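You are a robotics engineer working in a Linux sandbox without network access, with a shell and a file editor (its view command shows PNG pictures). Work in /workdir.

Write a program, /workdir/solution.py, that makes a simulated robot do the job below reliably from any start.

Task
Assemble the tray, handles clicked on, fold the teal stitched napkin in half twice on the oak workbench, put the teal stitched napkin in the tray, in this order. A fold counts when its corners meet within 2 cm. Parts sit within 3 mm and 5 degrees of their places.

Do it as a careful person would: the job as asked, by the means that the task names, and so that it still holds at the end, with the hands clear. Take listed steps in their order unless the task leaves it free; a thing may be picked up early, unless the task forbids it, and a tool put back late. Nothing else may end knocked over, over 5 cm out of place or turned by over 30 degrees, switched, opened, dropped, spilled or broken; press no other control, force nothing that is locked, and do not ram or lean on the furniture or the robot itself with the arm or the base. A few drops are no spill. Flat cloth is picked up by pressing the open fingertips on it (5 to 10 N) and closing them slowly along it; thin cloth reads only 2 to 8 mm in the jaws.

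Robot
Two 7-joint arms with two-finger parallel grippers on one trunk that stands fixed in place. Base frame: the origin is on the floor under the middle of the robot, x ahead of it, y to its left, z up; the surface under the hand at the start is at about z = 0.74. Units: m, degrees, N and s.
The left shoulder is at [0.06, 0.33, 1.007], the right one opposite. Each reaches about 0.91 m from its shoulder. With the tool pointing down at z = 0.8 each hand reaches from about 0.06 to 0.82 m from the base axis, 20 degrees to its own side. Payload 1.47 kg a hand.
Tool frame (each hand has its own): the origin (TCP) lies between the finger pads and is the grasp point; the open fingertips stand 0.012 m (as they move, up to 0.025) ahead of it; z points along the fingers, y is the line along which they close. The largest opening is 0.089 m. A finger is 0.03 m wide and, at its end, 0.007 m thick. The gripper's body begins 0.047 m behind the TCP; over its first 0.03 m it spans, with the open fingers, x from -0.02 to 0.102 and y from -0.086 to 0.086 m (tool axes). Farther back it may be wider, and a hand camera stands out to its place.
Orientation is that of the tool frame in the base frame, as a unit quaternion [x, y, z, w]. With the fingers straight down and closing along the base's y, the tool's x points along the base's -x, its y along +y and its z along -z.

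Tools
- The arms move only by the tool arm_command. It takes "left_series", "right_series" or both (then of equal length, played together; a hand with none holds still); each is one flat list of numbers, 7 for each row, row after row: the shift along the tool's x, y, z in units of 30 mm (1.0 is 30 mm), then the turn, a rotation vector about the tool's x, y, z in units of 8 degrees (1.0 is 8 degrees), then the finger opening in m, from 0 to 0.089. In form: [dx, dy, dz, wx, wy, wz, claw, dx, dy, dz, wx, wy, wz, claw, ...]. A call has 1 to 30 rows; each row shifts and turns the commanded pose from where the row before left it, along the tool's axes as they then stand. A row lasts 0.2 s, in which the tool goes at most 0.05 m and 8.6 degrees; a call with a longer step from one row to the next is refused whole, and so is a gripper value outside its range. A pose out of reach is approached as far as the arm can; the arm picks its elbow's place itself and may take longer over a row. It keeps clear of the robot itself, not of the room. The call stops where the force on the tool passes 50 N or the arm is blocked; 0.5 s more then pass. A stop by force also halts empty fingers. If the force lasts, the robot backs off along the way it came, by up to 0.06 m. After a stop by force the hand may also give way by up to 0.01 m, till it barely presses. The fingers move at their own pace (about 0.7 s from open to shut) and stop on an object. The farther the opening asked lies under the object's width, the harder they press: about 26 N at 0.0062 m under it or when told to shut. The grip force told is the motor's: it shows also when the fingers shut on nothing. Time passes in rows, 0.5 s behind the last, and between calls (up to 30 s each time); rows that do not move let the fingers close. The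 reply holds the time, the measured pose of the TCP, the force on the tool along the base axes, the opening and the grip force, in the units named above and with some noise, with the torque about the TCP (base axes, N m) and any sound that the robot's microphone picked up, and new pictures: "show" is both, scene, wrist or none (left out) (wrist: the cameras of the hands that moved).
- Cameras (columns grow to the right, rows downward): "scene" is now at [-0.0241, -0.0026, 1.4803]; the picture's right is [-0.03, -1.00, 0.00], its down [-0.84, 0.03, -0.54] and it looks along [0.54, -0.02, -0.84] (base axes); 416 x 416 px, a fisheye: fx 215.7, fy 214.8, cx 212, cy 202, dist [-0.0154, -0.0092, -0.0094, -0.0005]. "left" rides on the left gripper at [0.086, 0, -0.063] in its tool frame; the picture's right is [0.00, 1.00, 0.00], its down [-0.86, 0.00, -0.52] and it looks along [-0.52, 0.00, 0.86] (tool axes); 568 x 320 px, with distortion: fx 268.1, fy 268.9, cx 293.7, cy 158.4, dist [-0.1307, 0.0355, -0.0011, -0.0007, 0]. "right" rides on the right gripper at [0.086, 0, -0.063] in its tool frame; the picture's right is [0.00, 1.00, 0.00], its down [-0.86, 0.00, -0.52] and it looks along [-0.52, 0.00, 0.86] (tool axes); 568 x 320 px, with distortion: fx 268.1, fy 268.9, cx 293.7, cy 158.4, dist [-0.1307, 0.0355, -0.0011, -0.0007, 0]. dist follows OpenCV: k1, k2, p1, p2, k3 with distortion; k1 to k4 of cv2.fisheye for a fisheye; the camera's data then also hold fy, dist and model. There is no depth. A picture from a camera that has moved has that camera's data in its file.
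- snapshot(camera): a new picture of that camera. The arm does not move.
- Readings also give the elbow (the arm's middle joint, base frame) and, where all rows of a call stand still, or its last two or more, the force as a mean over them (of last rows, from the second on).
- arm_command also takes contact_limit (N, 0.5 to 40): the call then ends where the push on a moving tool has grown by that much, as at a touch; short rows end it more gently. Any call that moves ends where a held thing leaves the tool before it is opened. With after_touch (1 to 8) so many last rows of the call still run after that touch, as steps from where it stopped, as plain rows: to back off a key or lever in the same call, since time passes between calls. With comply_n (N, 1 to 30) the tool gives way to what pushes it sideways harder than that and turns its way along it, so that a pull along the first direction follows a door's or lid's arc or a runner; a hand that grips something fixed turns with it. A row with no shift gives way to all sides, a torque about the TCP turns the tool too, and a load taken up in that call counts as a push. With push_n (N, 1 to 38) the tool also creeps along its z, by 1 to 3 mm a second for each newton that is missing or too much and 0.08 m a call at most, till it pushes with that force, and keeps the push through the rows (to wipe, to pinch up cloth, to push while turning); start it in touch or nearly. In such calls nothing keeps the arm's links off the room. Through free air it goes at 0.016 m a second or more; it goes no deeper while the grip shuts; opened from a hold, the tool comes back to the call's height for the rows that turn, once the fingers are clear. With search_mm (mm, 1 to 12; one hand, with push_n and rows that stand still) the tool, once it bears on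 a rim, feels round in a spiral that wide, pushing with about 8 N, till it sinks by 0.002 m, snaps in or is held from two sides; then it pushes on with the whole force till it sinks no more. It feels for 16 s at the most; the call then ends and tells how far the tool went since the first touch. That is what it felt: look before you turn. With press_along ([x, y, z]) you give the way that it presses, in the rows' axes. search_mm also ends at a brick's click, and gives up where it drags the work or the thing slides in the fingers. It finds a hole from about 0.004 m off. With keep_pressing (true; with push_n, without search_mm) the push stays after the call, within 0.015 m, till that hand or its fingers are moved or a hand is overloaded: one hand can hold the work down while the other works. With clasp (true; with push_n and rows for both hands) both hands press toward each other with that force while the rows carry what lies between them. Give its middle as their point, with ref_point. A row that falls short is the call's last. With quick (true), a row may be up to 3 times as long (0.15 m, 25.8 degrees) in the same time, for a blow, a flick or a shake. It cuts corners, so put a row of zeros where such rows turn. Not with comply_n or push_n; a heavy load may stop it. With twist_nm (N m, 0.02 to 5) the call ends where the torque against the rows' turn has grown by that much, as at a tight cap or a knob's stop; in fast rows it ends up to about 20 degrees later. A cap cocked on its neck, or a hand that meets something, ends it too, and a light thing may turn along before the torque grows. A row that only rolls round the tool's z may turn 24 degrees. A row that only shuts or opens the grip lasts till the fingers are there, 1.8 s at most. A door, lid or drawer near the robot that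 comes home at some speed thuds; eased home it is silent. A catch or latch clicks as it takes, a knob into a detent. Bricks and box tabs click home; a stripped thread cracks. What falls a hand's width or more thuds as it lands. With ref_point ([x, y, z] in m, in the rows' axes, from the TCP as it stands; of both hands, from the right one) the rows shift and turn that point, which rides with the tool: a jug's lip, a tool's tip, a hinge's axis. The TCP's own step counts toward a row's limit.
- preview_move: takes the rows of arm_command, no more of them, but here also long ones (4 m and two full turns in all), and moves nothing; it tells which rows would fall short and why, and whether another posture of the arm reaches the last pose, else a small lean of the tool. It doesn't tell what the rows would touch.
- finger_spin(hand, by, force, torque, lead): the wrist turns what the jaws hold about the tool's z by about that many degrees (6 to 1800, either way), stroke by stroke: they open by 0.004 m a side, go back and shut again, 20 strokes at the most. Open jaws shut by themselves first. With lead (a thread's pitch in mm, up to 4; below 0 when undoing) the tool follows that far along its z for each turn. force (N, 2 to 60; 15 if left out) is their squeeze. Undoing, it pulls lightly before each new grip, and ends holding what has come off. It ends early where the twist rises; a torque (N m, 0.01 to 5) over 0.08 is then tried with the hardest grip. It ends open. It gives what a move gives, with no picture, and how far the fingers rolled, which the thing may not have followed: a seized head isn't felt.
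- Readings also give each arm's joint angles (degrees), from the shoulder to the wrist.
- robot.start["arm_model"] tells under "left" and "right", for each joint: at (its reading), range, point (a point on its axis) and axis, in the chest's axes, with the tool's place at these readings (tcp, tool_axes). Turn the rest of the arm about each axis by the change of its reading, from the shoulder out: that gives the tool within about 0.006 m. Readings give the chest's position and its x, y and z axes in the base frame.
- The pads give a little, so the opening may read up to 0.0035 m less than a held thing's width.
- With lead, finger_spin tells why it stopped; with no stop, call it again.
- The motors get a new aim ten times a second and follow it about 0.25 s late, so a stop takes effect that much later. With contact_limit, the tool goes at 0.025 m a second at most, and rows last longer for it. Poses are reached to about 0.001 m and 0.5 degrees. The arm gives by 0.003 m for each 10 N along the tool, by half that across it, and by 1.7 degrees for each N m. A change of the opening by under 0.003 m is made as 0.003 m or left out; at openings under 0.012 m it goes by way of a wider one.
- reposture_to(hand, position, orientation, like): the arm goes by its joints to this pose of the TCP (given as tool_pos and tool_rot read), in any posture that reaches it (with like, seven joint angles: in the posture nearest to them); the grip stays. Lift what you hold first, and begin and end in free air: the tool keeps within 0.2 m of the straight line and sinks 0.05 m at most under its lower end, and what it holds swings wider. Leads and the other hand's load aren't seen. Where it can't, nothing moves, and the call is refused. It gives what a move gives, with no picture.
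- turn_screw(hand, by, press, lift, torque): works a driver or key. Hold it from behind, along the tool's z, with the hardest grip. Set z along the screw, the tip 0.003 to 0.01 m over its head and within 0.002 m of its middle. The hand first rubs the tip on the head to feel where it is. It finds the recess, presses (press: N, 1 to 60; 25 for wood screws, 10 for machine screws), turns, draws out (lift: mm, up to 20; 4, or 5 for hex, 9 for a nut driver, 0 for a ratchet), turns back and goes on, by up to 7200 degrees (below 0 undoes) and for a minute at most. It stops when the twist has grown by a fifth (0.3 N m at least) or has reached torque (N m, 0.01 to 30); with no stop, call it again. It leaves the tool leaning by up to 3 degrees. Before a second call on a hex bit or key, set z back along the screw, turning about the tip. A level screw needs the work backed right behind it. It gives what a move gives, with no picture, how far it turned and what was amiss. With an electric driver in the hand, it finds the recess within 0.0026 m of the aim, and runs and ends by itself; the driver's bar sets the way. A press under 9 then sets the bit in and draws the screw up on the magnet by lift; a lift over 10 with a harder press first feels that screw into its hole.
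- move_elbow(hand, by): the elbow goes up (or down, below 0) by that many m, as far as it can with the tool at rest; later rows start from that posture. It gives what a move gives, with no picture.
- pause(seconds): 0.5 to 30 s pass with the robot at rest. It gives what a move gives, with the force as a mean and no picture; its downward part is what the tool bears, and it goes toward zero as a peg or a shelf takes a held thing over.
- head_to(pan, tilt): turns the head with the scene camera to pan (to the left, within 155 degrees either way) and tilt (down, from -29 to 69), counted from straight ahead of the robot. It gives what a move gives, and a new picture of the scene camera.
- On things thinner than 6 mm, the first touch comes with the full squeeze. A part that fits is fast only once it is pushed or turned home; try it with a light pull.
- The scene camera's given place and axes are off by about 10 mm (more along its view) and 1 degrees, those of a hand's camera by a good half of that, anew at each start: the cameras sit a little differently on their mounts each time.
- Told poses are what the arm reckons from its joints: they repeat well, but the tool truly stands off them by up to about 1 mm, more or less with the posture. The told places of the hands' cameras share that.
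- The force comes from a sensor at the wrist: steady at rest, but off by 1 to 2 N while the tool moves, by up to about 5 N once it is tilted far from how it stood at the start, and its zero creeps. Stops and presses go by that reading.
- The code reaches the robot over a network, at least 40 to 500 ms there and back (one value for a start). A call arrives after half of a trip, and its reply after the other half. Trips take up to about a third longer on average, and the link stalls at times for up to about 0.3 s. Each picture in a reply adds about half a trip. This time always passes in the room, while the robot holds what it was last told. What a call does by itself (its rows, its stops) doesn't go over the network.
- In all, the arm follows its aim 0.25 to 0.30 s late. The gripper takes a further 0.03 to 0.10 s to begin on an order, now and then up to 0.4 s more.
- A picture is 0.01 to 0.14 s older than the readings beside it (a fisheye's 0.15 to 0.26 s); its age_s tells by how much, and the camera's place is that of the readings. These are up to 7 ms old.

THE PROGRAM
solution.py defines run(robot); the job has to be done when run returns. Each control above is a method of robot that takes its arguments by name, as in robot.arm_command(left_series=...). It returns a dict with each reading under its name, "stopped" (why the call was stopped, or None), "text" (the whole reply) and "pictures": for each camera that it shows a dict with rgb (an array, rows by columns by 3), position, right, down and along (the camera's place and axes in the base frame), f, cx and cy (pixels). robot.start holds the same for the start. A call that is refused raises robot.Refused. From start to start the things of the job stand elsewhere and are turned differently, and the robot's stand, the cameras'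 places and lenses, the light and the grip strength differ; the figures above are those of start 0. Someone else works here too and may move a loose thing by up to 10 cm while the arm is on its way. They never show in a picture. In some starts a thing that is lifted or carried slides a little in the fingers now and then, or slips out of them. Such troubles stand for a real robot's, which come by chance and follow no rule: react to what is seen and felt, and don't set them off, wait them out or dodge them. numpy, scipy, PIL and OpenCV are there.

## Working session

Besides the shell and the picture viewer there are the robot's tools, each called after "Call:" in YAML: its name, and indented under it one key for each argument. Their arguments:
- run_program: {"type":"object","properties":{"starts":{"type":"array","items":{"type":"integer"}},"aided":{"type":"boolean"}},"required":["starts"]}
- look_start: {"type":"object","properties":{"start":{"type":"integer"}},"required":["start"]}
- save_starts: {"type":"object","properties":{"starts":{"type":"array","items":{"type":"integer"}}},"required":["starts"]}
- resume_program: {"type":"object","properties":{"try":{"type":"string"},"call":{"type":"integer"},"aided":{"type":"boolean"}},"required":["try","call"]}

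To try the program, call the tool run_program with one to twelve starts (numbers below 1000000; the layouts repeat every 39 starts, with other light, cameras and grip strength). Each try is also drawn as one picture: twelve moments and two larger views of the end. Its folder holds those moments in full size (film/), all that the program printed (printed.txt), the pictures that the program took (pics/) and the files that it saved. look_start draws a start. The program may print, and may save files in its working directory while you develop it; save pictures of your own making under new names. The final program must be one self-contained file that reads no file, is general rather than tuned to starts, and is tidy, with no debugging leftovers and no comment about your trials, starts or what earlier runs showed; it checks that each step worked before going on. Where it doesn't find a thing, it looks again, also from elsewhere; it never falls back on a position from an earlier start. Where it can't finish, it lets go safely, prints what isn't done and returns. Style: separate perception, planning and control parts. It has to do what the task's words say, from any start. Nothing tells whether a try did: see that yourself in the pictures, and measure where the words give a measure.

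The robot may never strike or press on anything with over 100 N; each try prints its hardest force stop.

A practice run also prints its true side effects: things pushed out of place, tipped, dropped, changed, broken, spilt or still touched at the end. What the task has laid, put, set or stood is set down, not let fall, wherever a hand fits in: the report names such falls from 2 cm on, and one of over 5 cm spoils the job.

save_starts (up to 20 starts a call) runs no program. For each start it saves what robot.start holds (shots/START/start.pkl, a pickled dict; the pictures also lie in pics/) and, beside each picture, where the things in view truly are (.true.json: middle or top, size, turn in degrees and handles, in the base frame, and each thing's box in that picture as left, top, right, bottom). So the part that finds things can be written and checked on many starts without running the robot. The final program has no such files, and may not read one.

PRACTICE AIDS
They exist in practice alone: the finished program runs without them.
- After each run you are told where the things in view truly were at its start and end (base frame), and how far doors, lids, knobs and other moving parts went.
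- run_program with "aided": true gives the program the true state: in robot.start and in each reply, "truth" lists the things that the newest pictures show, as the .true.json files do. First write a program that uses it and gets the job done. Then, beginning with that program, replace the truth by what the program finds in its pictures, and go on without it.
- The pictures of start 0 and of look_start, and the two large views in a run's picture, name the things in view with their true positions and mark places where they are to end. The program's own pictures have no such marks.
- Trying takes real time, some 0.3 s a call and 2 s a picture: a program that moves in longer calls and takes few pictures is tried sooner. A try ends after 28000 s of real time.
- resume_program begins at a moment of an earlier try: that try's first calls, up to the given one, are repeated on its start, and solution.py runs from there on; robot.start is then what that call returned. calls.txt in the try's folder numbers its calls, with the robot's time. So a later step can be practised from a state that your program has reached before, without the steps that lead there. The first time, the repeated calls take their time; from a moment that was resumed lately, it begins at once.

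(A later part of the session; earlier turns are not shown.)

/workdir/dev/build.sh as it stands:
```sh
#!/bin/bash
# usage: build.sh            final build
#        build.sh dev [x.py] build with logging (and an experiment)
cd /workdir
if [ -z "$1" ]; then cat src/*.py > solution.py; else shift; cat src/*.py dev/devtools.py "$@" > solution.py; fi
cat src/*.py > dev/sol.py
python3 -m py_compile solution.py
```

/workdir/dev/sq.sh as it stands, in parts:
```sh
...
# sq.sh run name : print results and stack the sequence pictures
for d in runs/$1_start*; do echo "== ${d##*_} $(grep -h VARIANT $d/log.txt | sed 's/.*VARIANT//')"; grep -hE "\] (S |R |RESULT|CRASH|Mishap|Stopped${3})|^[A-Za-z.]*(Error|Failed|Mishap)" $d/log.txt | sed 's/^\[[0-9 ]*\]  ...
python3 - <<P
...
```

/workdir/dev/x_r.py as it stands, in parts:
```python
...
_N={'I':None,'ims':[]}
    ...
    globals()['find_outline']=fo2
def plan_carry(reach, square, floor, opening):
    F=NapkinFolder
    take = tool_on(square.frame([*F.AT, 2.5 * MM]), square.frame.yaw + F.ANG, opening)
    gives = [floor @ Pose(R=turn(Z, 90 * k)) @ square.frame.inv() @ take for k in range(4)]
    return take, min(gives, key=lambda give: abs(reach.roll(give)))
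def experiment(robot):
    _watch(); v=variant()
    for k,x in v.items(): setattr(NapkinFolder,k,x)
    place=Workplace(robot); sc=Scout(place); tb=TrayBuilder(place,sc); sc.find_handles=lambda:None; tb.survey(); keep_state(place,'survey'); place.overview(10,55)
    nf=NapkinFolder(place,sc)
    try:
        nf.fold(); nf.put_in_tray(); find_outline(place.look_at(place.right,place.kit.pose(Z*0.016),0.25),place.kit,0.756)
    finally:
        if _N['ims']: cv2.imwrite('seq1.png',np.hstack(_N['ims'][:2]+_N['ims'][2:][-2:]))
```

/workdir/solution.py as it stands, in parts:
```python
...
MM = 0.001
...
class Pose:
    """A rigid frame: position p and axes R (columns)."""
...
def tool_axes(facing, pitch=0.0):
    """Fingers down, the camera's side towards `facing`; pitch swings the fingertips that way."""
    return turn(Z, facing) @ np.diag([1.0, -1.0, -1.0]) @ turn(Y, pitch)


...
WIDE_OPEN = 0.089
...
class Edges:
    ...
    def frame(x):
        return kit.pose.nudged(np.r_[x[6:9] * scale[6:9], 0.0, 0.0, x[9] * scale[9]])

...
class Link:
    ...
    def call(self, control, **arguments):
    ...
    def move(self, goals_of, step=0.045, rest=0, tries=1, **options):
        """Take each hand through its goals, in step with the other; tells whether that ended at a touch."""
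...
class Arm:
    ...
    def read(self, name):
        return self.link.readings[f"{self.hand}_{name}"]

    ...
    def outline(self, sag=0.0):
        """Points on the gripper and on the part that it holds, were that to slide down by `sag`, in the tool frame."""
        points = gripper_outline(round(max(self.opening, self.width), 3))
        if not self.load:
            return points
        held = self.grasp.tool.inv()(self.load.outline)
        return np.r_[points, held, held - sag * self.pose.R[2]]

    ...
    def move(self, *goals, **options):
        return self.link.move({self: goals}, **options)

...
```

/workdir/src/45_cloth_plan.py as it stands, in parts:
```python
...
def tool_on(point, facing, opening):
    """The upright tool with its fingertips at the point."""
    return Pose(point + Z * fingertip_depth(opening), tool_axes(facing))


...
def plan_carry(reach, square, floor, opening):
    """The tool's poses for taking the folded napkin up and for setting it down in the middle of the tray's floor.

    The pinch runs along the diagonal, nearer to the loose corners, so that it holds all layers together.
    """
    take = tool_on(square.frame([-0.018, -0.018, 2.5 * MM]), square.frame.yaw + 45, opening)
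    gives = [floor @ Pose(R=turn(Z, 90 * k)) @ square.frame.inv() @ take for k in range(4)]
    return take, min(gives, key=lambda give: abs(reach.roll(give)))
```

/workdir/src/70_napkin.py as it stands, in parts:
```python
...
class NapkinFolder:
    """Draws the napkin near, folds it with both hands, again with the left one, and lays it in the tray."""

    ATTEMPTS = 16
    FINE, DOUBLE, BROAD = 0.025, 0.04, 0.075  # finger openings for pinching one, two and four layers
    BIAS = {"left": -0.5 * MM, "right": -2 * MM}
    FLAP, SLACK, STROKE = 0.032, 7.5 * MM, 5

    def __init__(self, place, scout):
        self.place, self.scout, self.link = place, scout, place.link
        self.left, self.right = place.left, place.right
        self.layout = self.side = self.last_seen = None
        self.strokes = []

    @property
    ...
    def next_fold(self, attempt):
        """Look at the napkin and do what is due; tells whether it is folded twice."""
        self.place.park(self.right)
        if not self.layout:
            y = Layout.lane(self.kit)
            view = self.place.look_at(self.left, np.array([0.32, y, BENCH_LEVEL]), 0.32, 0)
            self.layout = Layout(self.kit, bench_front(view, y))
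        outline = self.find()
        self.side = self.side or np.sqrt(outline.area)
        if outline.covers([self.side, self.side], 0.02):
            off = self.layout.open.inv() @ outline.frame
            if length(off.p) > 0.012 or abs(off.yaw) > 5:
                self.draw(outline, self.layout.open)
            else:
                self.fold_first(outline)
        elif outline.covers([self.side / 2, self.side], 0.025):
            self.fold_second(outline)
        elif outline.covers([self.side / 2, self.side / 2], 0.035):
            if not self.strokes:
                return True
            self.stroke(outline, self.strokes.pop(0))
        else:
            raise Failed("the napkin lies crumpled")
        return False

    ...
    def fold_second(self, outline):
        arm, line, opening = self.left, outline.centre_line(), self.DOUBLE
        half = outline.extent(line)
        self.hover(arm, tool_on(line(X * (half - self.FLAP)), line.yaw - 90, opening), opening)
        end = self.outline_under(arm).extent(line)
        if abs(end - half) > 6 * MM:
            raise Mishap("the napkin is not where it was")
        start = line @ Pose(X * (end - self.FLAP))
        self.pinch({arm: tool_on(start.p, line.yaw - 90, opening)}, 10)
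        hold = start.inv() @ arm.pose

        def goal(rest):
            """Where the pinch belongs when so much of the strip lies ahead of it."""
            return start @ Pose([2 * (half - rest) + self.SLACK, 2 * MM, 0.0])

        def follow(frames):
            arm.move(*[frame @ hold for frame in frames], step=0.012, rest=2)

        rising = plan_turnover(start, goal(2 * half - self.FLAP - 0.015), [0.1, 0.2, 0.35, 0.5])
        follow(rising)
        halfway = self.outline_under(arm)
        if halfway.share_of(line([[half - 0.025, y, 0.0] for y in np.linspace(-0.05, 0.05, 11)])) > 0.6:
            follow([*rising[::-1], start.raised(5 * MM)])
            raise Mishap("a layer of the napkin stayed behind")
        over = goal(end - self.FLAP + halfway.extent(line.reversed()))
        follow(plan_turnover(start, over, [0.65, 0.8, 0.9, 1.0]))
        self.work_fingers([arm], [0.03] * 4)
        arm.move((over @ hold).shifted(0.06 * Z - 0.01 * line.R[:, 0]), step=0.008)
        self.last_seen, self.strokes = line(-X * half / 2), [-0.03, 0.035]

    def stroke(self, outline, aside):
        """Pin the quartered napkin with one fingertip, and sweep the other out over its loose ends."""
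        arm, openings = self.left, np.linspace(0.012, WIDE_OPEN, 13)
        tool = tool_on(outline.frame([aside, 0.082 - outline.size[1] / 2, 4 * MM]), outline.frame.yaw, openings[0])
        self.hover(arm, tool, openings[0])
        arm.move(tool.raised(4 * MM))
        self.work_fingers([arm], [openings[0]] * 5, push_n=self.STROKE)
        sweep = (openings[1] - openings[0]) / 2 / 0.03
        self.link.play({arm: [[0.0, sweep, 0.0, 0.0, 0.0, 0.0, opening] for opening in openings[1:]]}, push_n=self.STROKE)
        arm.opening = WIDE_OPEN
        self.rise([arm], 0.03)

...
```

View /workdir/v.png

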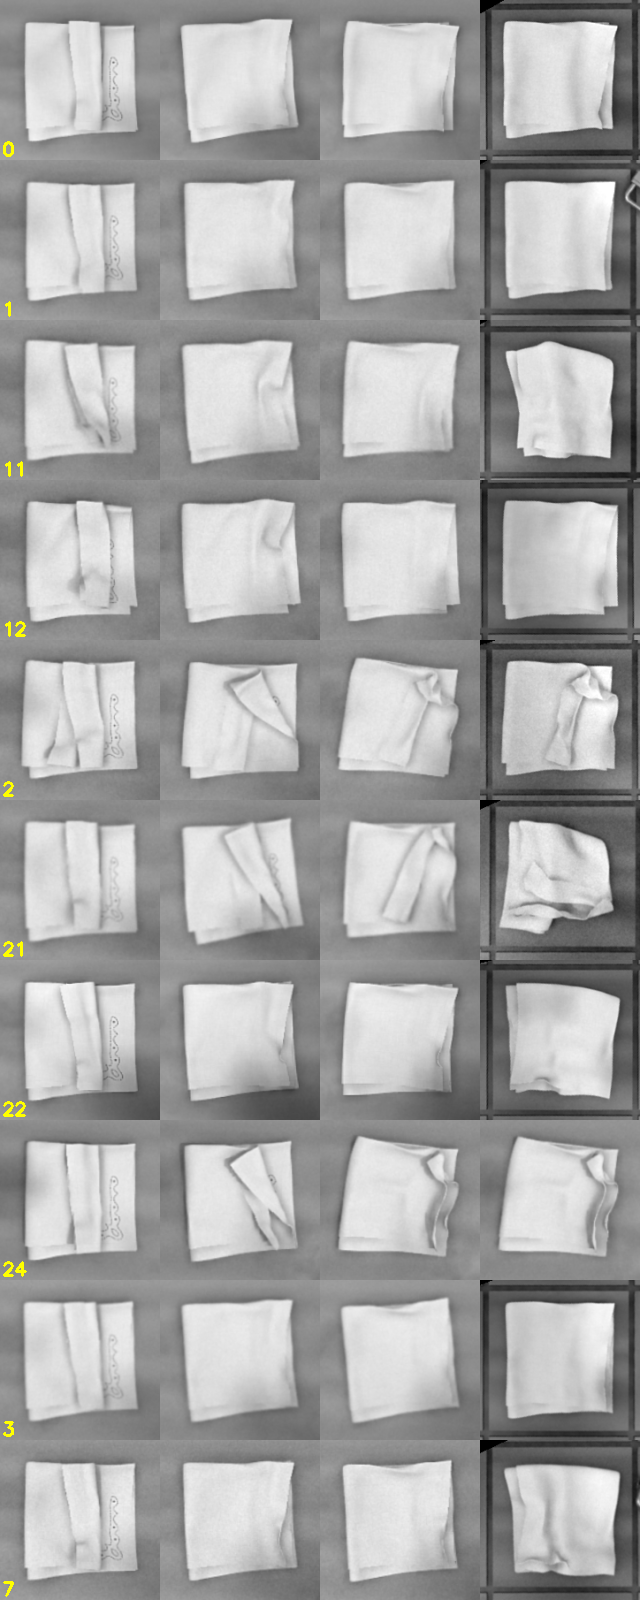

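```bash
cd /workdir && grep -h "S hem" runs/052_start*/log.txt runs/051_start*/log.txt | cut -c1-80; cat dev/xs.py dev/xt.py | cut -c1-260
```

```text
[68 136] S hem w 8.1 aim [63, -27]
[72 148] S hem w 5.2 aim [63, -28]
[62 129] S hem w 4.0 aim [62, -28]
[66 138] S hem w 4.8 aim [61, -27]
[64 127] S hem w 6.7 aim [63, -28]
[66 133] S hem w 8.4 aim [63, -28]
[62 138] S hem w 7.6 aim [62, -28]
[66 141] S hem w 7.9 aim [63, -29]
[62 126] S hem w 8.0 aim [62, -28]
[64 129] S hem w 8.0 aim [62, -29]
[68 135] S hem w 8.4 aim [63, -28]
[62 131] S hem w 8.1 aim [63, -28]
[66 138] S hem w 5.1 aim [62, -28]
[64 126] S hem w 5.3 aim [61, -27]
[66 140] S hem w 7.6 aim [64, -27]
[62 135] S hem w 3.2 aim [63, -28]
[66 139] S hem w 2.3 aim [61, -29]
[62 124] S hem w 7.3 aim [61, -29]
[62 129] S hem w 8.0 aim [61, -30]
class Cs(Cq):
    def wide(s,A,t):
        im=cv2.resize(A.look().data['rgb'][:,:,::-1],(337,190),interpolation=cv2.INTER_AREA); im=(255*(im/255)**0.8).astype(np.uint8); cv2.putText(im,f'{t} {A.width*1000:.1f}',(2,12),0,0.45,(0,0,255),1); s.ims.append(im)
class Ct(Cs):
    def fold2(s,op=0.04,a=0.01,off=0.0,push=8,speed=0.003,lean=20,e=0.005,mode='P',ze=0.01,rel=0.03,exit=30,hh=0.9):
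        L=s.L; C=s.C(); F=s.strip(C); half=length(C[0]+C[1]-C[2]-C[3])/4
        if mode=='P': E=F@Pose([half-a-op/2,off,0]); flap=a+op; face=heading(-F.R[:,1]); piv=0
        else: E=F@Pose([half-a,off,0]); flap=a+0.015; face=heading(-F.R[:,0]); piv=0.015
        s.pinch({L:tip_pose(E.p,face,0,op)},op,push,speed); ws=s.w([L])
        d=F.inv()(s.C())-F.inv()(C); print('S pinch2',ws,imm(d[:,:2])); own=E.inv()(C[:2].mean(0))
        mv=s.carrier([L],E); r=half-flap
        def goal(B):
            b=F.inv()(B[2:].mean(0)); return F@Pose([b[0]+flap+e-piv,b[1]-own[1],0])
        at=lambda g,x,h,l:g@Pose([x,0,h+piv*np.sin(np.radians(l))],turn(Y,-l))
        g=goal(s.C()); x0=g.inv()(E.p)[0]
        arc=lambda g,t:at(g,x0*(1+np.cos(t*np.pi))/2,hh*r*np.sin(t*np.pi)+ze*t,lean*t)
        mv([arc(g,t) for t in(0.1,0.2,0.35,0.5)],step=0.012,rest=2); B=s.C(); s.wide(L,'mid'); print('S mid',s.rel(F,B)); g=goal(B)
        mv([arc(g,t) for t in(0.65,0.8,0.9)],step=0.012,rest=2); B=s.C(); print('S late',s.rel(F,B)); g=goal(B)
        mv([arc(g,1.0)],step=0.008,rest=2); s.wide(L,'down'); s.squeeze([L],[rel]*4); s.wide(L,'open')
        x=np.radians(exit); mv([at(g,-0.05*np.cos(x),ze+0.05*np.sin(x),lean),at(g,-0.055,0.07,0)],step=0.008)
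        C=s.C(); s.top(L,'two',s.t['centre']); C=s.C(); l=F.inv()(C)
        print('RESULT2',spread(C),imm(l-l.mean(0)),s.topz)
```

```bash
cd /workdir && cat dev/x_s4.py | cut -c1-250; for r in 048 049 050; do for d in runs/${r}_start*; do echo "$r ${d##*_} $(grep -h VARIANT $d/log.txt | sed 's/.*VARIANT//; s/dict//g') :: $(grep -hE 'RESULT[2-9]|S stroke|S st' $d/log.txt | sed 's/^\[[0-9 ]*\] //; s/RESULT/R/; s/\[\[.*//' | tr '\n' '|')" | cut -c1-220; done; done; sed -n 1,36p dev/xm.py | cut -c1-240
```

```text
class Cv(Ct):
    def fold2(s,op=0.04,a=0.01,off=0.0,push=8,speed=0.003,lean=20,e=0.012,ze=0.01,rel=0.03,hh=0.9,sp=3,offs=(0,0.04,-0.04),back=0.02,pace=0.006):
        L=s.L; C=s.C(); F=s.strip(C); half=length(C[0]+C[1]-C[2]-C[3])/4
        E=F@Pose([half-a-op/2,off,0]); flap=a+op; face=heading(-F.R[:,1])
        s.pinch({L:tip_pose(E.p,face,0,op)},op,push,speed); ws=s.w([L])
        own=E.inv()(C[:2].mean(0)); mv=s.carrier([L],E); r=half-flap
        def goal(B):
            b=F.inv()(B[2:].mean(0)); return F@Pose([b[0]+flap+e,b[1]-own[1],0])
        at=lambda g,x,h,l:g@Pose([x,0,h],turn(Y,-l))
        g=goal(s.C()); x0=g.inv()(E.p)[0]
        arc=lambda g,t:at(g,x0*(1+np.cos(t*np.pi))/2,hh*r*np.sin(t*np.pi)+ze*t,lean*t)
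        mv([arc(g,t) for t in(0.1,0.2,0.35,0.5,0.65,0.8,0.9,1.0)],step=0.012,rest=2); s.squeeze([L],[rel]*4)
        mv([at(g,-0.01,0.04,lean),at(g,-0.01,0.07,0)],step=0.008)
        def res(t):
            s.top(L,t,g([0,-off,0]),0.18); l=F.inv()(s.C()); print('RESULT2',t,spread(l),imm(l-l[2:].mean(0)),s.topz,ws,s.w([L])); return l
        res('hem')
        for o in offs:
            S=g@Pose([0.005+back,o-off,0]); G=tip_pose(S.p,face,0,0.012); L.opening=0.012
            L.move(G.raised(0.05),G.raised(0.008)); s.squeeze([L],[0.012]*5,push_n=sp)
            ops=np.linspace(0.012,0.089,int(0.077/pace)+1); sh=-np.diff(ops)/2*np.sign(L.pose.R[:,1]@F.R[:,0])/0.03
            s.link.play({L:[[0,float(q),0,0,0,0,float(w)] for q,w in zip(sh,ops[1:])]},push_n=sp); L.opening=0.089; s.up([L],0.03); res(str(o))
def experiment(robot):
    K=Cv(robot); K.ims=[]; v=variant(); K.start(); K.fold1(sh=-0.002); K.fold2(**v); cv2.imwrite('seq1.png',np.hstack(K.ims))
048 start0  op=0.04 :: R2 68 |
048 start1  mode='Q',op=0.04,a=0.012 :: R2 87 |
048 start2  mode='Q',op=0.04,a=0.005 :: R2 67 |
048 start22  mode='Q',op=0.055,a=0.005,rel=0.045 :: R2 114 |
048 start33  mode='Q',op=0.04,a=0.005,lean=0,exit=10 :: R2 83 |
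048 start4  op=0.04,lean=0,exit=10 :: R2 62 |
048 start5  op=0.04,a=0.006,off=0.01 :: R2 53 |
048 start7  op=0.04,exit=70 :: R2 74 |
049 start0  op=0.03,a=0.003 :: R2 115 |
049 start1  op=0.046,a=-0.003 :: R2 128 |
049 start2  op=0.038,a=-0.003 :: R2 32 |
049 start22  op=0.038,a=0.003 :: R2 33 |
049 start33  op=0.025,a=-0.003 :: R2 135 |
049 start4  op=0.025,a=0.003 :: R2 133 |
049 start5  op=0.03,a=-0.002 :: R2 16 |
049 start7  op=0.04,a=-0.01 :: R2 127 |
050 start0  sp=1.5 :: R2 hem 73 |R2 0 67 |R2 0.04 53 |R2 -0.04 63 |
050 start1  sp=3,offs=(0.04,-0.04,0) :: R2 hem 73 |R2 0.04 14 |R2 -0.04 14 |R2 0 11 |
050 start2  sp=7,offs=(0.03,0.03,-0.03) :: R2 hem 79 |R2 0.03 21 |R2 0.03 22 |R2 -0.03 22 |
050 start22  sp=3 :: R2 hem 79 |R2 0 15 |R2 0.04 14 |R2 -0.04 13 |
050 start33  sp=7 :: R2 hem 65 |R2 0 26 |R2 0.04 27 |R2 -0.04 26 |
050 start4  sp=1.5,offs=(-0.04,0,0.04) :: R2 hem 69 |R2 -0.04 71 |R2 0 9 |R2 0.04 9 |
050 start5  sp=3,a=0.005,back=0.015 :: R2 hem 40 |R2 0 19 |R2 0.04 20 |R2 -0.04 17 |
050 start7  sp=3,a=0.005,back=0.015,lean=30,offs=(0.03,-0.03,0.03) :: R2 hem 41 |R2 0.03 17 |R2 -0.03 18 |R2 0.03 17 |
class Cm(Cl):
    def shot(s,A,t):
        im=A.look().data['rgb'][110:300,190:400,::-1].copy(); im=(255*(im/255)**0.7).astype(np.uint8); cv2.putText(im,f'{t} {A.width*1000:.1f}',(2,12),0,0.45,(0,0,255),1); s.ims.append(im)
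    def top(s,A,t,c,h=0.2):
        A.opening=0.089; A.move(A.pose.raised(0.04)); im=s.place.look_at(A,at_level(c,0.74),h,facing=0).data['rgb'][:,100:470,::-1]; im=cv2.resize(im,(220,190),interpolation=cv2.INTER_AREA); cv2.putText(im,t,(2,12),0,0.45,(0,0,255),1); s.im
    def pinch(s,G,op,push=8,speed=0.003,free=0,hi=0.04):
        for a in G: a.opening=op
        s.mv({a:[g.raised(hi),g.raised(0.004)] for a,g in G.items()})
        s.squeeze(G,[op]*5,push_n=push)
        if not free: return s.squeeze(G,list(np.arange(op-speed,0.011,-speed))+[0,0,0],push_n=push)
        s.squeeze(G,list(np.arange(op-speed,free,-speed))+[free]*2,push_n=push); s.up(G,0.003+push*0.0003)
        s.squeeze(G,list(np.arange(free-speed,0.011,-speed))+[0,0,0])
    def lay2(s,arms,F0,F1,L,lean=10,ze=0.008,rel=0.025,exit=0,drag=0.04,ten=0,watch=None,over=0.02):
        mv=s.carrier(arms,F0,ten); at=lambda x,h,l:F1@Pose([x,0,h],turn(Y,l)); watch=watch or (lambda t:None)
        s0=-L-0.02-drag; st=at(s0,L+over,0); up=Z*(L+over)
        mv([F0.shifted(up)]+[Pose(F0.p+t*(st.p-F0.p)*[1,1,0]+up,turn(Z,t*wrap(st.yaw-F0.yaw))@F0.R) for t in(0.25,0.5,0.75)]+[st],step=0.02,rest=3); s.hang=s.rel(st); watch('hang')
        mv([at(s0+0.005,L+0.004,0),at(s0+0.035,L-0.012,0),at(s0+0.035+0.6*L,0.45*L,lean/2),at(-drag+0.01,0.025,lean),at(-0.008,0.016,lean),at(0,ze,lean)],step=0.015,rest=1); watch('laid')
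        for a in arms: a.opening=rel
        e=np.radians(exit); s.squeeze(arms,[rel]*3); mv([at(0.05*np.cos(e),ze+0.05*np.sin(e),lean),at(0.055,0.06,0)],step=0.01)
    def fold1(s,op=0.06,b=0.018,push=8,speed=0.003,free=0,ten=0.0015,**k):
        L,R=s.L,s.R; s.ims=[]
        C=s.C(); N=s.flat(C); e=N.R[:,1]
        s.pinch({A:tip_pose(at_level((C[i]+C[j])/2-q*e*b,0.7415),heading(e),0,op) for A,i,j,q in((L,0,1,1),(R,2,3,-1))},op,push,speed,free)
        d=N.inv()(s.C())-N.inv()(C); w=s.w([L,R]); s.shot(L,'pinch')
        F1=Pose([s.T[0]-0.17,s.T[1]+0.255,0.7415])
        s.lay2([L,R],N,F1,0.128-op*0.4,ten=ten,watch=lambda t:t=='laid' and s.shot(L,t),**k)
        C=s.C(); print('RESULT1',[imm(C[i]-C[j])[:2] for i,j in((0,1),(2,3))],s.topz,'w',w,'in',imm(d[:,0]),'hang',[h[2] for h in s.hang])
    def fold2(s,op=0.06,off=0.02,push=8,speed=0.003,free=0,skew=0,shift=0,**k):
        L,R=s.L,s.R
        C=s.C(); F=s.strip(C); R.move(R.pose.raised(0.03),Pose([0.45,s.T[1]-0.15,0.95],tool_axes(0)))
        if F.R[1,0]<0: F=F.reversed()
        if s.t['centre'][0]<C[:,0].mean() or F.p[0]<C[:,0].mean(): F=Pose(2*at_level(C.mean(0),F.p[2])-F.p,F.R)
        s.top(L,'one',F.p); F=F@Pose([shift,off,0],turn(Z,skew))
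        s.pinch({L:tip_pose(F.p,heading(-F.R[:,1]),0,op)},op,push,speed,free); w=s.w([L]); s.shot(L,'pinch2'); s.F2=F1=F@Pose([0.06,0,0],turn(Z,-skew))
        s.lay2([L],F,F1,0.124-op*0.4,**k); C=s.C(); l=F1.inv()(C); s.top(L,'two',s.t['centre'])
        print('RESULT2',spread(C),imm(l.mean(0)[:2]),imm((l-l.mean(0))[:,:2]),s.topz,'w',w,'hang',[h[2] for h in s.hang])
```

```bash
cd /workdir && cat dev/xn.py | cut -c1-240; sed -n 1,75p src/40_plan.py
```

```text
import random
def tip_pose(p,facing,lean,op):
    A=tool_axes(facing,-lean); t=np.array([0,0,fingertip_depth(op)])
    return Pose(np.array(p)-A@t+Z*0.015*np.sin(np.radians(abs(lean))),A)
def spread(C): return round(1000*max(np.linalg.norm((a-b)[:2]) for a in C for b in C))
def imm(v): return np.round(np.asarray(v)*1000).astype(int).tolist()
class Cl:
    def __init__(s,robot):
        s.place=Workplace(robot); s.link=s.place.link; s.L,s.R=s.place.left,s.place.right; s.I=None; s.robot=robot
        s.seed=int(abs(robot.start['pictures']['scene']['position'][0])*1e7)%9973; s.rnd=random.Random(s.seed)
    def tr(s,name): return [t for t in s.link.readings['truth'] if t['name']==name]
    def C(s):
        if not s.tr('teal stitched napkin'): s.link.call('snapshot',camera='scene')
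        t=s.tr('teal stitched napkin')[0]; s.topz=round((t['top_z']-0.74)*1000); s.t=t; C=np.array(t['own_corners'])
        if s.I is None:
            o=np.argsort(-C[:,0]); fl,fr=sorted(o[:2],key=lambda i:-C[i,1]); nl,nr=sorted(o[2:],key=lambda i:-C[i,1]); s.I=[fl,nl,fr,nr]
        return C[s.I]
    def rel(s,F,C=None): return imm(F.inv()(s.C() if C is None else C))
    def flat(s,C): return Pose(at_level(C.mean(0),0.7415),turn(Z,heading(C[0]+C[2]-C[1]-C[3])))
    def strip(s,C,w=0.058):
        e=unit((C[0]+C[1]-C[2]-C[3])*[1,1,0]); return Pose(at_level(C.mean(0),0.7425)+np.cross(e,Z)*w,turn(Z,heading(e)))
    def mv(s,goals,**k):
        try: return s.link.move(goals,**k)
        except FellShort: print('S short')
    def squeeze(s,arms,ops,**k):
        s.link.play({a:[[0]*6+[float(w)] for w in ops] for a in arms},**k)
        for a in arms: a.opening=float(ops[-1])
    def w(s,arms): return [round(a.width*1000,1) for a in arms]
    def pinch(s,G,op,push=9,speed=0.004,hi=0.04):
        for a in G: a.opening=op
        s.mv({a:[g.raised(hi),g.raised(0.004)] for a,g in G.items()})
        s.squeeze(G,[op]*5,push_n=push)
        s.squeeze(G,list(np.arange(op-speed,0.011,-speed))+[0,0,0],push_n=push)
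    def unpinch(s,arms,op,push=6):
        s.squeeze(arms,np.arange(0.012,op+1e-4,0.005),push_n=push); s.up(arms,0.03)
    def up(s,arms,h): s.mv({a:[a.pose.raised(h)] for a in arms})
    def carrier(s,arms,F0,ten=0):
        rel={a:F0.inv()@a.pose for a in arms}; rel={a:r.shifted(Y*np.sign(r.p[1])*ten) for a,r in rel.items()}
        return lambda Fs,**k: s.mv({a:[F@r for F in Fs] for a,r in rel.items()},**k)
    def lay(s,arms,F0,F1,length,lean=25,ten=0,over=0.02,ze=0.009,rel=0.03,drag=0.04,tag=''):
        mv=s.carrier(arms,F0,ten); at=lambda x,h,l:F1@Pose([x,0,h],turn(Y,l))
        s0=-length-0.02-drag; st=at(s0,length+over,0); up=Z*(length+over)
        mv([F0.shifted(up)]+[Pose(F0.p+t*(st.p-F0.p)*[1,1,0]+up,turn(Z,t*wrap(st.yaw-F0.yaw))@F0.R) for t in(0.25,0.5,0.75)]+[st],step=0.02,rest=3); print('S hang'+tag,s.rel(st),s.w(arms))
        mv([at(s0+0.005,length+0.004,0),at(s0+0.035,length-0.012,0),at(s0+0.035+0.6*length,0.45*length,lean/2),at(-drag+0.01,0.025,lean),at(-0.008,0.016,lean),at(0,ze,lean)],step=0.015,rest=1)
        s.squeeze(arms,[rel]*3); mv([at(0.02,0.05,lean),at(0.02,0.08,0)],step=0.02)
    def start(s):
        L,R=s.L,s.R; s.PL,s.PR=Pose([0.52,0.42,0.95],tool_axes(0)),Pose([0.52,-0.3,0.95],tool_axes(0))
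        L.reposture(s.PL); R.reposture(s.PR); s.place.overview(10,55); C=s.C(); s.T=T=np.array(s.tr('tray')[0]['top'])
        N=s.flat(C); goal=Pose([min(0.47,T[0]-0.14),T[1]+0.255,0.7415])
        rel=Pose([-0.122+0.022,0,fingertip_depth(0.089)],tool_axes(0))
        L.move((N@rel).raised(0.05),(N@rel).raised(0.003)); L.press_down(4); dz=L.pose.p[2]-(N@rel).p[2]
        L.move((goal@rel).raised(dz),step=0.012,push_n=4); s.up([L],0.05)
    def fold1(s,op=0.04,b=0.018,x=0.46,**k):
        L,R=s.L,s.R
        for t in range(4):
            C=s.C(); N=s.flat(C); e=N.R[:,1]
            s.pinch({A:tip_pose(at_level((C[i]+C[j])/2-q*e*b,0.7415),heading(q*e),0,op) for A,i,j,q in((L,0,1,1),(R,2,3,-1))},op,9,0.002)
            d=N.inv()(s.C())-N.inv()(C); print('S pinch1',s.w([L,R]),imm(d[:,0]))
            if max(L.width,R.width)<0.005 and max(abs(d[0,0]+d[1,0]),abs(d[2,0]+d[3,0]))<0.009 or t==3: break
            s.unpinch([L,R],op+0.01)
        F1=Pose([x,s.T[1]+0.245,0.7415]); s.lay([L,R],N,F1,0.114,ten=0.0015,**k)
        C=s.C(); print('RESULT1',[imm(C[i]-C[j])[:2] for i,j in((0,1),(2,3))],s.topz); return F1
    def pic(s,A,name): cv2.imwrite(name+'.png',A.look().data['rgb'][:,:,::-1])
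    def stretch(s,F,push=5,pull=0.02,at=0.095):
        L,R=s.L,s.R; L.opening=R.opening=0.075
        G={A:tip_pose(F([q*at,0,0]),heading(q*F.R[:,0]),0,0.075) for A,q in((L,1),(R,-1))}
        s.mv({a:[g.raised(0.05),g.raised(0.005)] for a,g in G.items()}); s.squeeze(G,[0.075]*4,push_n=push)
        s.mv({A:[A.pose.shifted(q*F.R[:,0]*pull)] for A,q in((L,1),(R,-1))},step=0.004,push_n=push); s.up(G,0.05)


# ======================================================================================
# Planning: what an arm can reach, where it looks from, how it grips and which way it goes
# ======================================================================================
class Reach:
    """One arm's kinematics."""

    WRIST_BACK, WRIST_OFFSET, STRETCH = 0.247, 0.076, 0.6485

    def __init__(self, readings, hand):
        model = readings["arm_model"][hand]
        chest = Pose(readings["chest position"], np.array(readings["chest axes"]).T)
        self.points, self.axes = chest(model["point"]), unit(model["axis"]) @ chest.R.T
        self.shoulder, self.zero_angles = self.points[0], np.radians(model["at"])
        self.zero_tool = chest @ Pose(model["tcp"], np.array(model["tool_axes"]).T)
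        self.limits = np.array(model["range"], float)

    def to_wrist(self, pose):
        return pose.p - self.WRIST_BACK * pose.R[:, 2] - self.shoulder

    def spare(self, pose):
        """How much farther the arm could stretch at this pose of the tool."""
        v = self.to_wrist(pose)
        along = v @ pose.R[:, 2]
        return self.STRETCH - np.hypot(along, np.sqrt(max(v @ v - along ** 2, 0.0)) - self.WRIST_OFFSET)

    def roll(self, pose):
        """The tool's turn away from facing straight out from the shoulder."""
        return wrap(self._split(pose.R)[0] - heading(self.to_wrist(pose)))

    @staticmethod
    def _split(R):
        """Axes as (facing, lean): the upright tool's heading and the turn that leans it."""
        axis = np.array([R[1, 2], -R[0, 2], 0.0])
        lean = unit(axis) * np.arctan2(length(axis), -R[2, 2])
        return heading(rotation(lean).T @ R[:, 0]), lean

    def _forward(self, angles):
        frame, points, axes = Pose(), [], []
        for point, axis, angle in zip(self.points, self.axes, angles - self.zero_angles):
            points.append(frame(point))
            axes.append(frame.R @ axis)
            R = rotation(axis * angle)
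            frame = frame @ Pose(point - R @ point, R)
        return frame @ self.zero_tool, np.array(points), np.array(axes)

    def angles(self, goal):
        """Joint angles for the pose with the elbow straight up, whatever the joints' limits."""
        angles = np.radians([heading(self.to_wrist(goal)), 20.0, 0.0, 110.0, 0.0, 50.0, -self.roll(goal)])
        for _ in range(40):
            tool, points, axes = self._forward(angles)
            error = np.r_[goal.p - tool.p, 0.3 * rotation_vector(goal.R @ tool.R.T)]
            if length(error) < 2 * MM:
                break
            jacobian = np.r_[np.cross(axes, tool.p - points).T, 0.3 * axes.T] * [1, 1, 0, 1, 1, 1, 1]
            step = jacobian.T @ np.linalg.solve(jacobian @ jacobian.T + 1e-4 * np.eye(6), error)
            angles = angles + step * min(1.0, 0.3 / max(np.abs(step).max(), 1e-9))
        return np.degrees(angles)

    def nearly_allows(self, pose):
        return self.spare(pose) > 3 * MM and abs(self.roll(pose)) < 150

    def allows(self, pose):
        if not self.nearly_allows(pose):
            return False
        angles = self.angles(pose)
        return bool(np.all((angles > self.limits[:, 0] + 1) & (angles < self.limits[:, 1] - 1)) and abs(angles[6]) < 155)

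    def between(self, a, b, step, count=1):
        """Poses from a (left out) to b; the wrist goes the way round that keeps it in range."""
        (facing, lean_a), (facing_b, lean_b) = self._split(a.R), self._split(b.R)
        swing = self.roll(b) - self.roll(a)
        swing += wrap(facing_b - facing - swing)
        angle = abs(swing) + np.degrees(length(lean_b - lean_a))
```

```bash
cd /workdir && grep -n "blocked" -B4 -A3 runs/052_start1/log.txt | cut -c1-190; python3 - <<'E'
p='src/70_napkin.py'; s=open(p).read()
s=s.replace("FINE, DOUBLE, BROAD = 0.025, 0.04, 0.075","FINE, DOUBLE, BROAD = 0.025, 0.04, WIDE_OPEN")
s=s.replace("FLAP, SLACK, STROKE = 0.032, 7.5 * MM, 5","FLAP, SLACK, STROKE = 0.032, 12 * MM, 5\n    STROKES = [(0.0, 0.032), (-0.04, 0.032), (0.04, 0.032)]")
s=s.replace("self.stroke(outline, self.strokes.pop(0))","self.stroke(outline, *self.strokes.pop(0))")
s=s.replace("line(-X * half / 2), [-0.03, 0.035]","line(-X * half / 2), list(self.STROKES)")
s=s.replace("def stroke(self, outline, aside):","def stroke(self, outline, aside, inset):")
s=s.replace("[aside, 0.082 - outline.size[1] / 2, 4 * MM]","[aside, outline.size[1] / 2 - inset, 4 * MM]")
s=s.replace("+ self.SLACK, 2 * MM, 0.0]","+ self.SLACK, 4 * MM, 0.0]")
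open(p,'w').write(s)
p='src/45_cloth_plan.py'; s=open(p).read()
s=s.replace("""    The pinch runs along the diagonal, nearer to the loose corners, so that it holds all layers together.
    \"\"\"
    take = tool_on(square.frame([-0.018, -0.018, 2.5 * MM]), square.frame.yaw + 45, opening)""","""    The pinch gathers it into a ridge along its second crease, which is stiff enough to carry both ends.
    \"\"\"
    take = tool_on(square.frame([-8 * MM, -4 * MM, 2.5 * MM]), square.frame.yaw, opening)""")
open(p,'w').write(s)
p='dev/x_r.py'; s=open(p).read()
a=s.index("def plan_carry"); b=s.index("def experiment")
s=s[:a]+s[b:]
s=s.replace("_N['ims'][:2]+_N['ims'][2:][-2:]","[cv2.resize(i,(130,130),interpolation=cv2.INTER_AREA) for i in _N['ims'][:-2][:7]+_N['ims'][-1:]]")
s=s.replace("    finally:\n","    finally:\n        place.link.call('head_to',pan=-150,tilt=-29)\n        for a in (place.left,place.right): a.move(Pose([0.25,0.6*np.sign(a.reach.shoulder[1]),1.0],tool_axes(60*np.sign(a.reach.shoulder[1]))))\n")
open(p,'w').write(s)
E
cat > dev/queue.txt <<'E'
STROKES=[(0,0.032),(-0.04,0.032),(0.04,0.032)]
STROKES=[(0,0.022),(-0.04,0.032),(0.04,0.032),(0,0.046)]
STROKES=[(0.03,0.032),(-0.035,0.032),(0,0.046)]
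STROKES=[(0,0.032),(-0.04,0.032),(0.04,0.032)]
STROKES=[(0,0.022),(-0.04,0.032),(0.04,0.032),(0,0.046)]
STROKES=[(0.03,0.032),(-0.035,0.032),(0,0.046)]
STROKES=[(0,0.032),(-0.04,0.032),(0.04,0.032)]
STROKES=[(0,0.022),(-0.04,0.032),(0.04,0.032),(0,0.046)]
STROKES=[(0.03,0.032),(-0.035,0.032),(0,0.046)]
STROKES=[(0,0.032),(-0.04,0.032),(0.04,0.032)]
STROKES=[(0,0.022),(-0.04,0.032),(0.04,0.032),(0,0.046)]
STROKES=[(0.03,0.032),(-0.035,0.032),(0,0.046)]
E
dev/build.sh dev dev/x_r.py && python3 -m py_compile solution.py
```

```text
22-[26 50] O [621, 291] -19.8 [255, 251] 0.93
23-[27 52]   . arm_c  l[520.2,326.9,793.3] F[-0.2,-0.3,0.2] w88.7 J[-120,-30,120,128,38,43,-46] 
24-[28 53]   . arm_c  l[520.6,327.1,756.3] F[0.1,-0.2,0.2] w88.7 J[-126,-34,127,127,45,40,-51] 
25-[29 55]   . arm_c {'push_n': 4} l[521.1,327.7,753.3] F[-1.3,-0.1,4.2] w89.3 J[-126,-35,127,127,45,40,-51] 
26:[30 59]   . arm_c {'push_n': 4} l[338.9,248.2,753.6] F[-0.3,0.0,1.2] w88.7 J[-60,-16,86,163,41,24,-17] stopped in row 19 (left hand): the arm was blocked (arm near the robot's body); the 
27-[30 59] ODD {'stops so far': 1} {'push_n': 4}
28:[30 59] Mishap: stopped in row 19 (left hand): the arm was blocked (arm near the robot's body); the commanded pose is now the measured one.
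29-[31 60]   . arm_c  l[339.3,248.5,793.8] F[0.1,-0.2,-0.3] w88.7 J[-42,-27,67,162,44,38,-19] 
30-[31 60] ODD {'stops so far': 1} {}
31-[32 61]   . arm_c  r[479.8,-519.9,980.6] F[-0.1,-0.3,0.3] w88.7 J[-49,-2,24,117,1,65,-26] 
```

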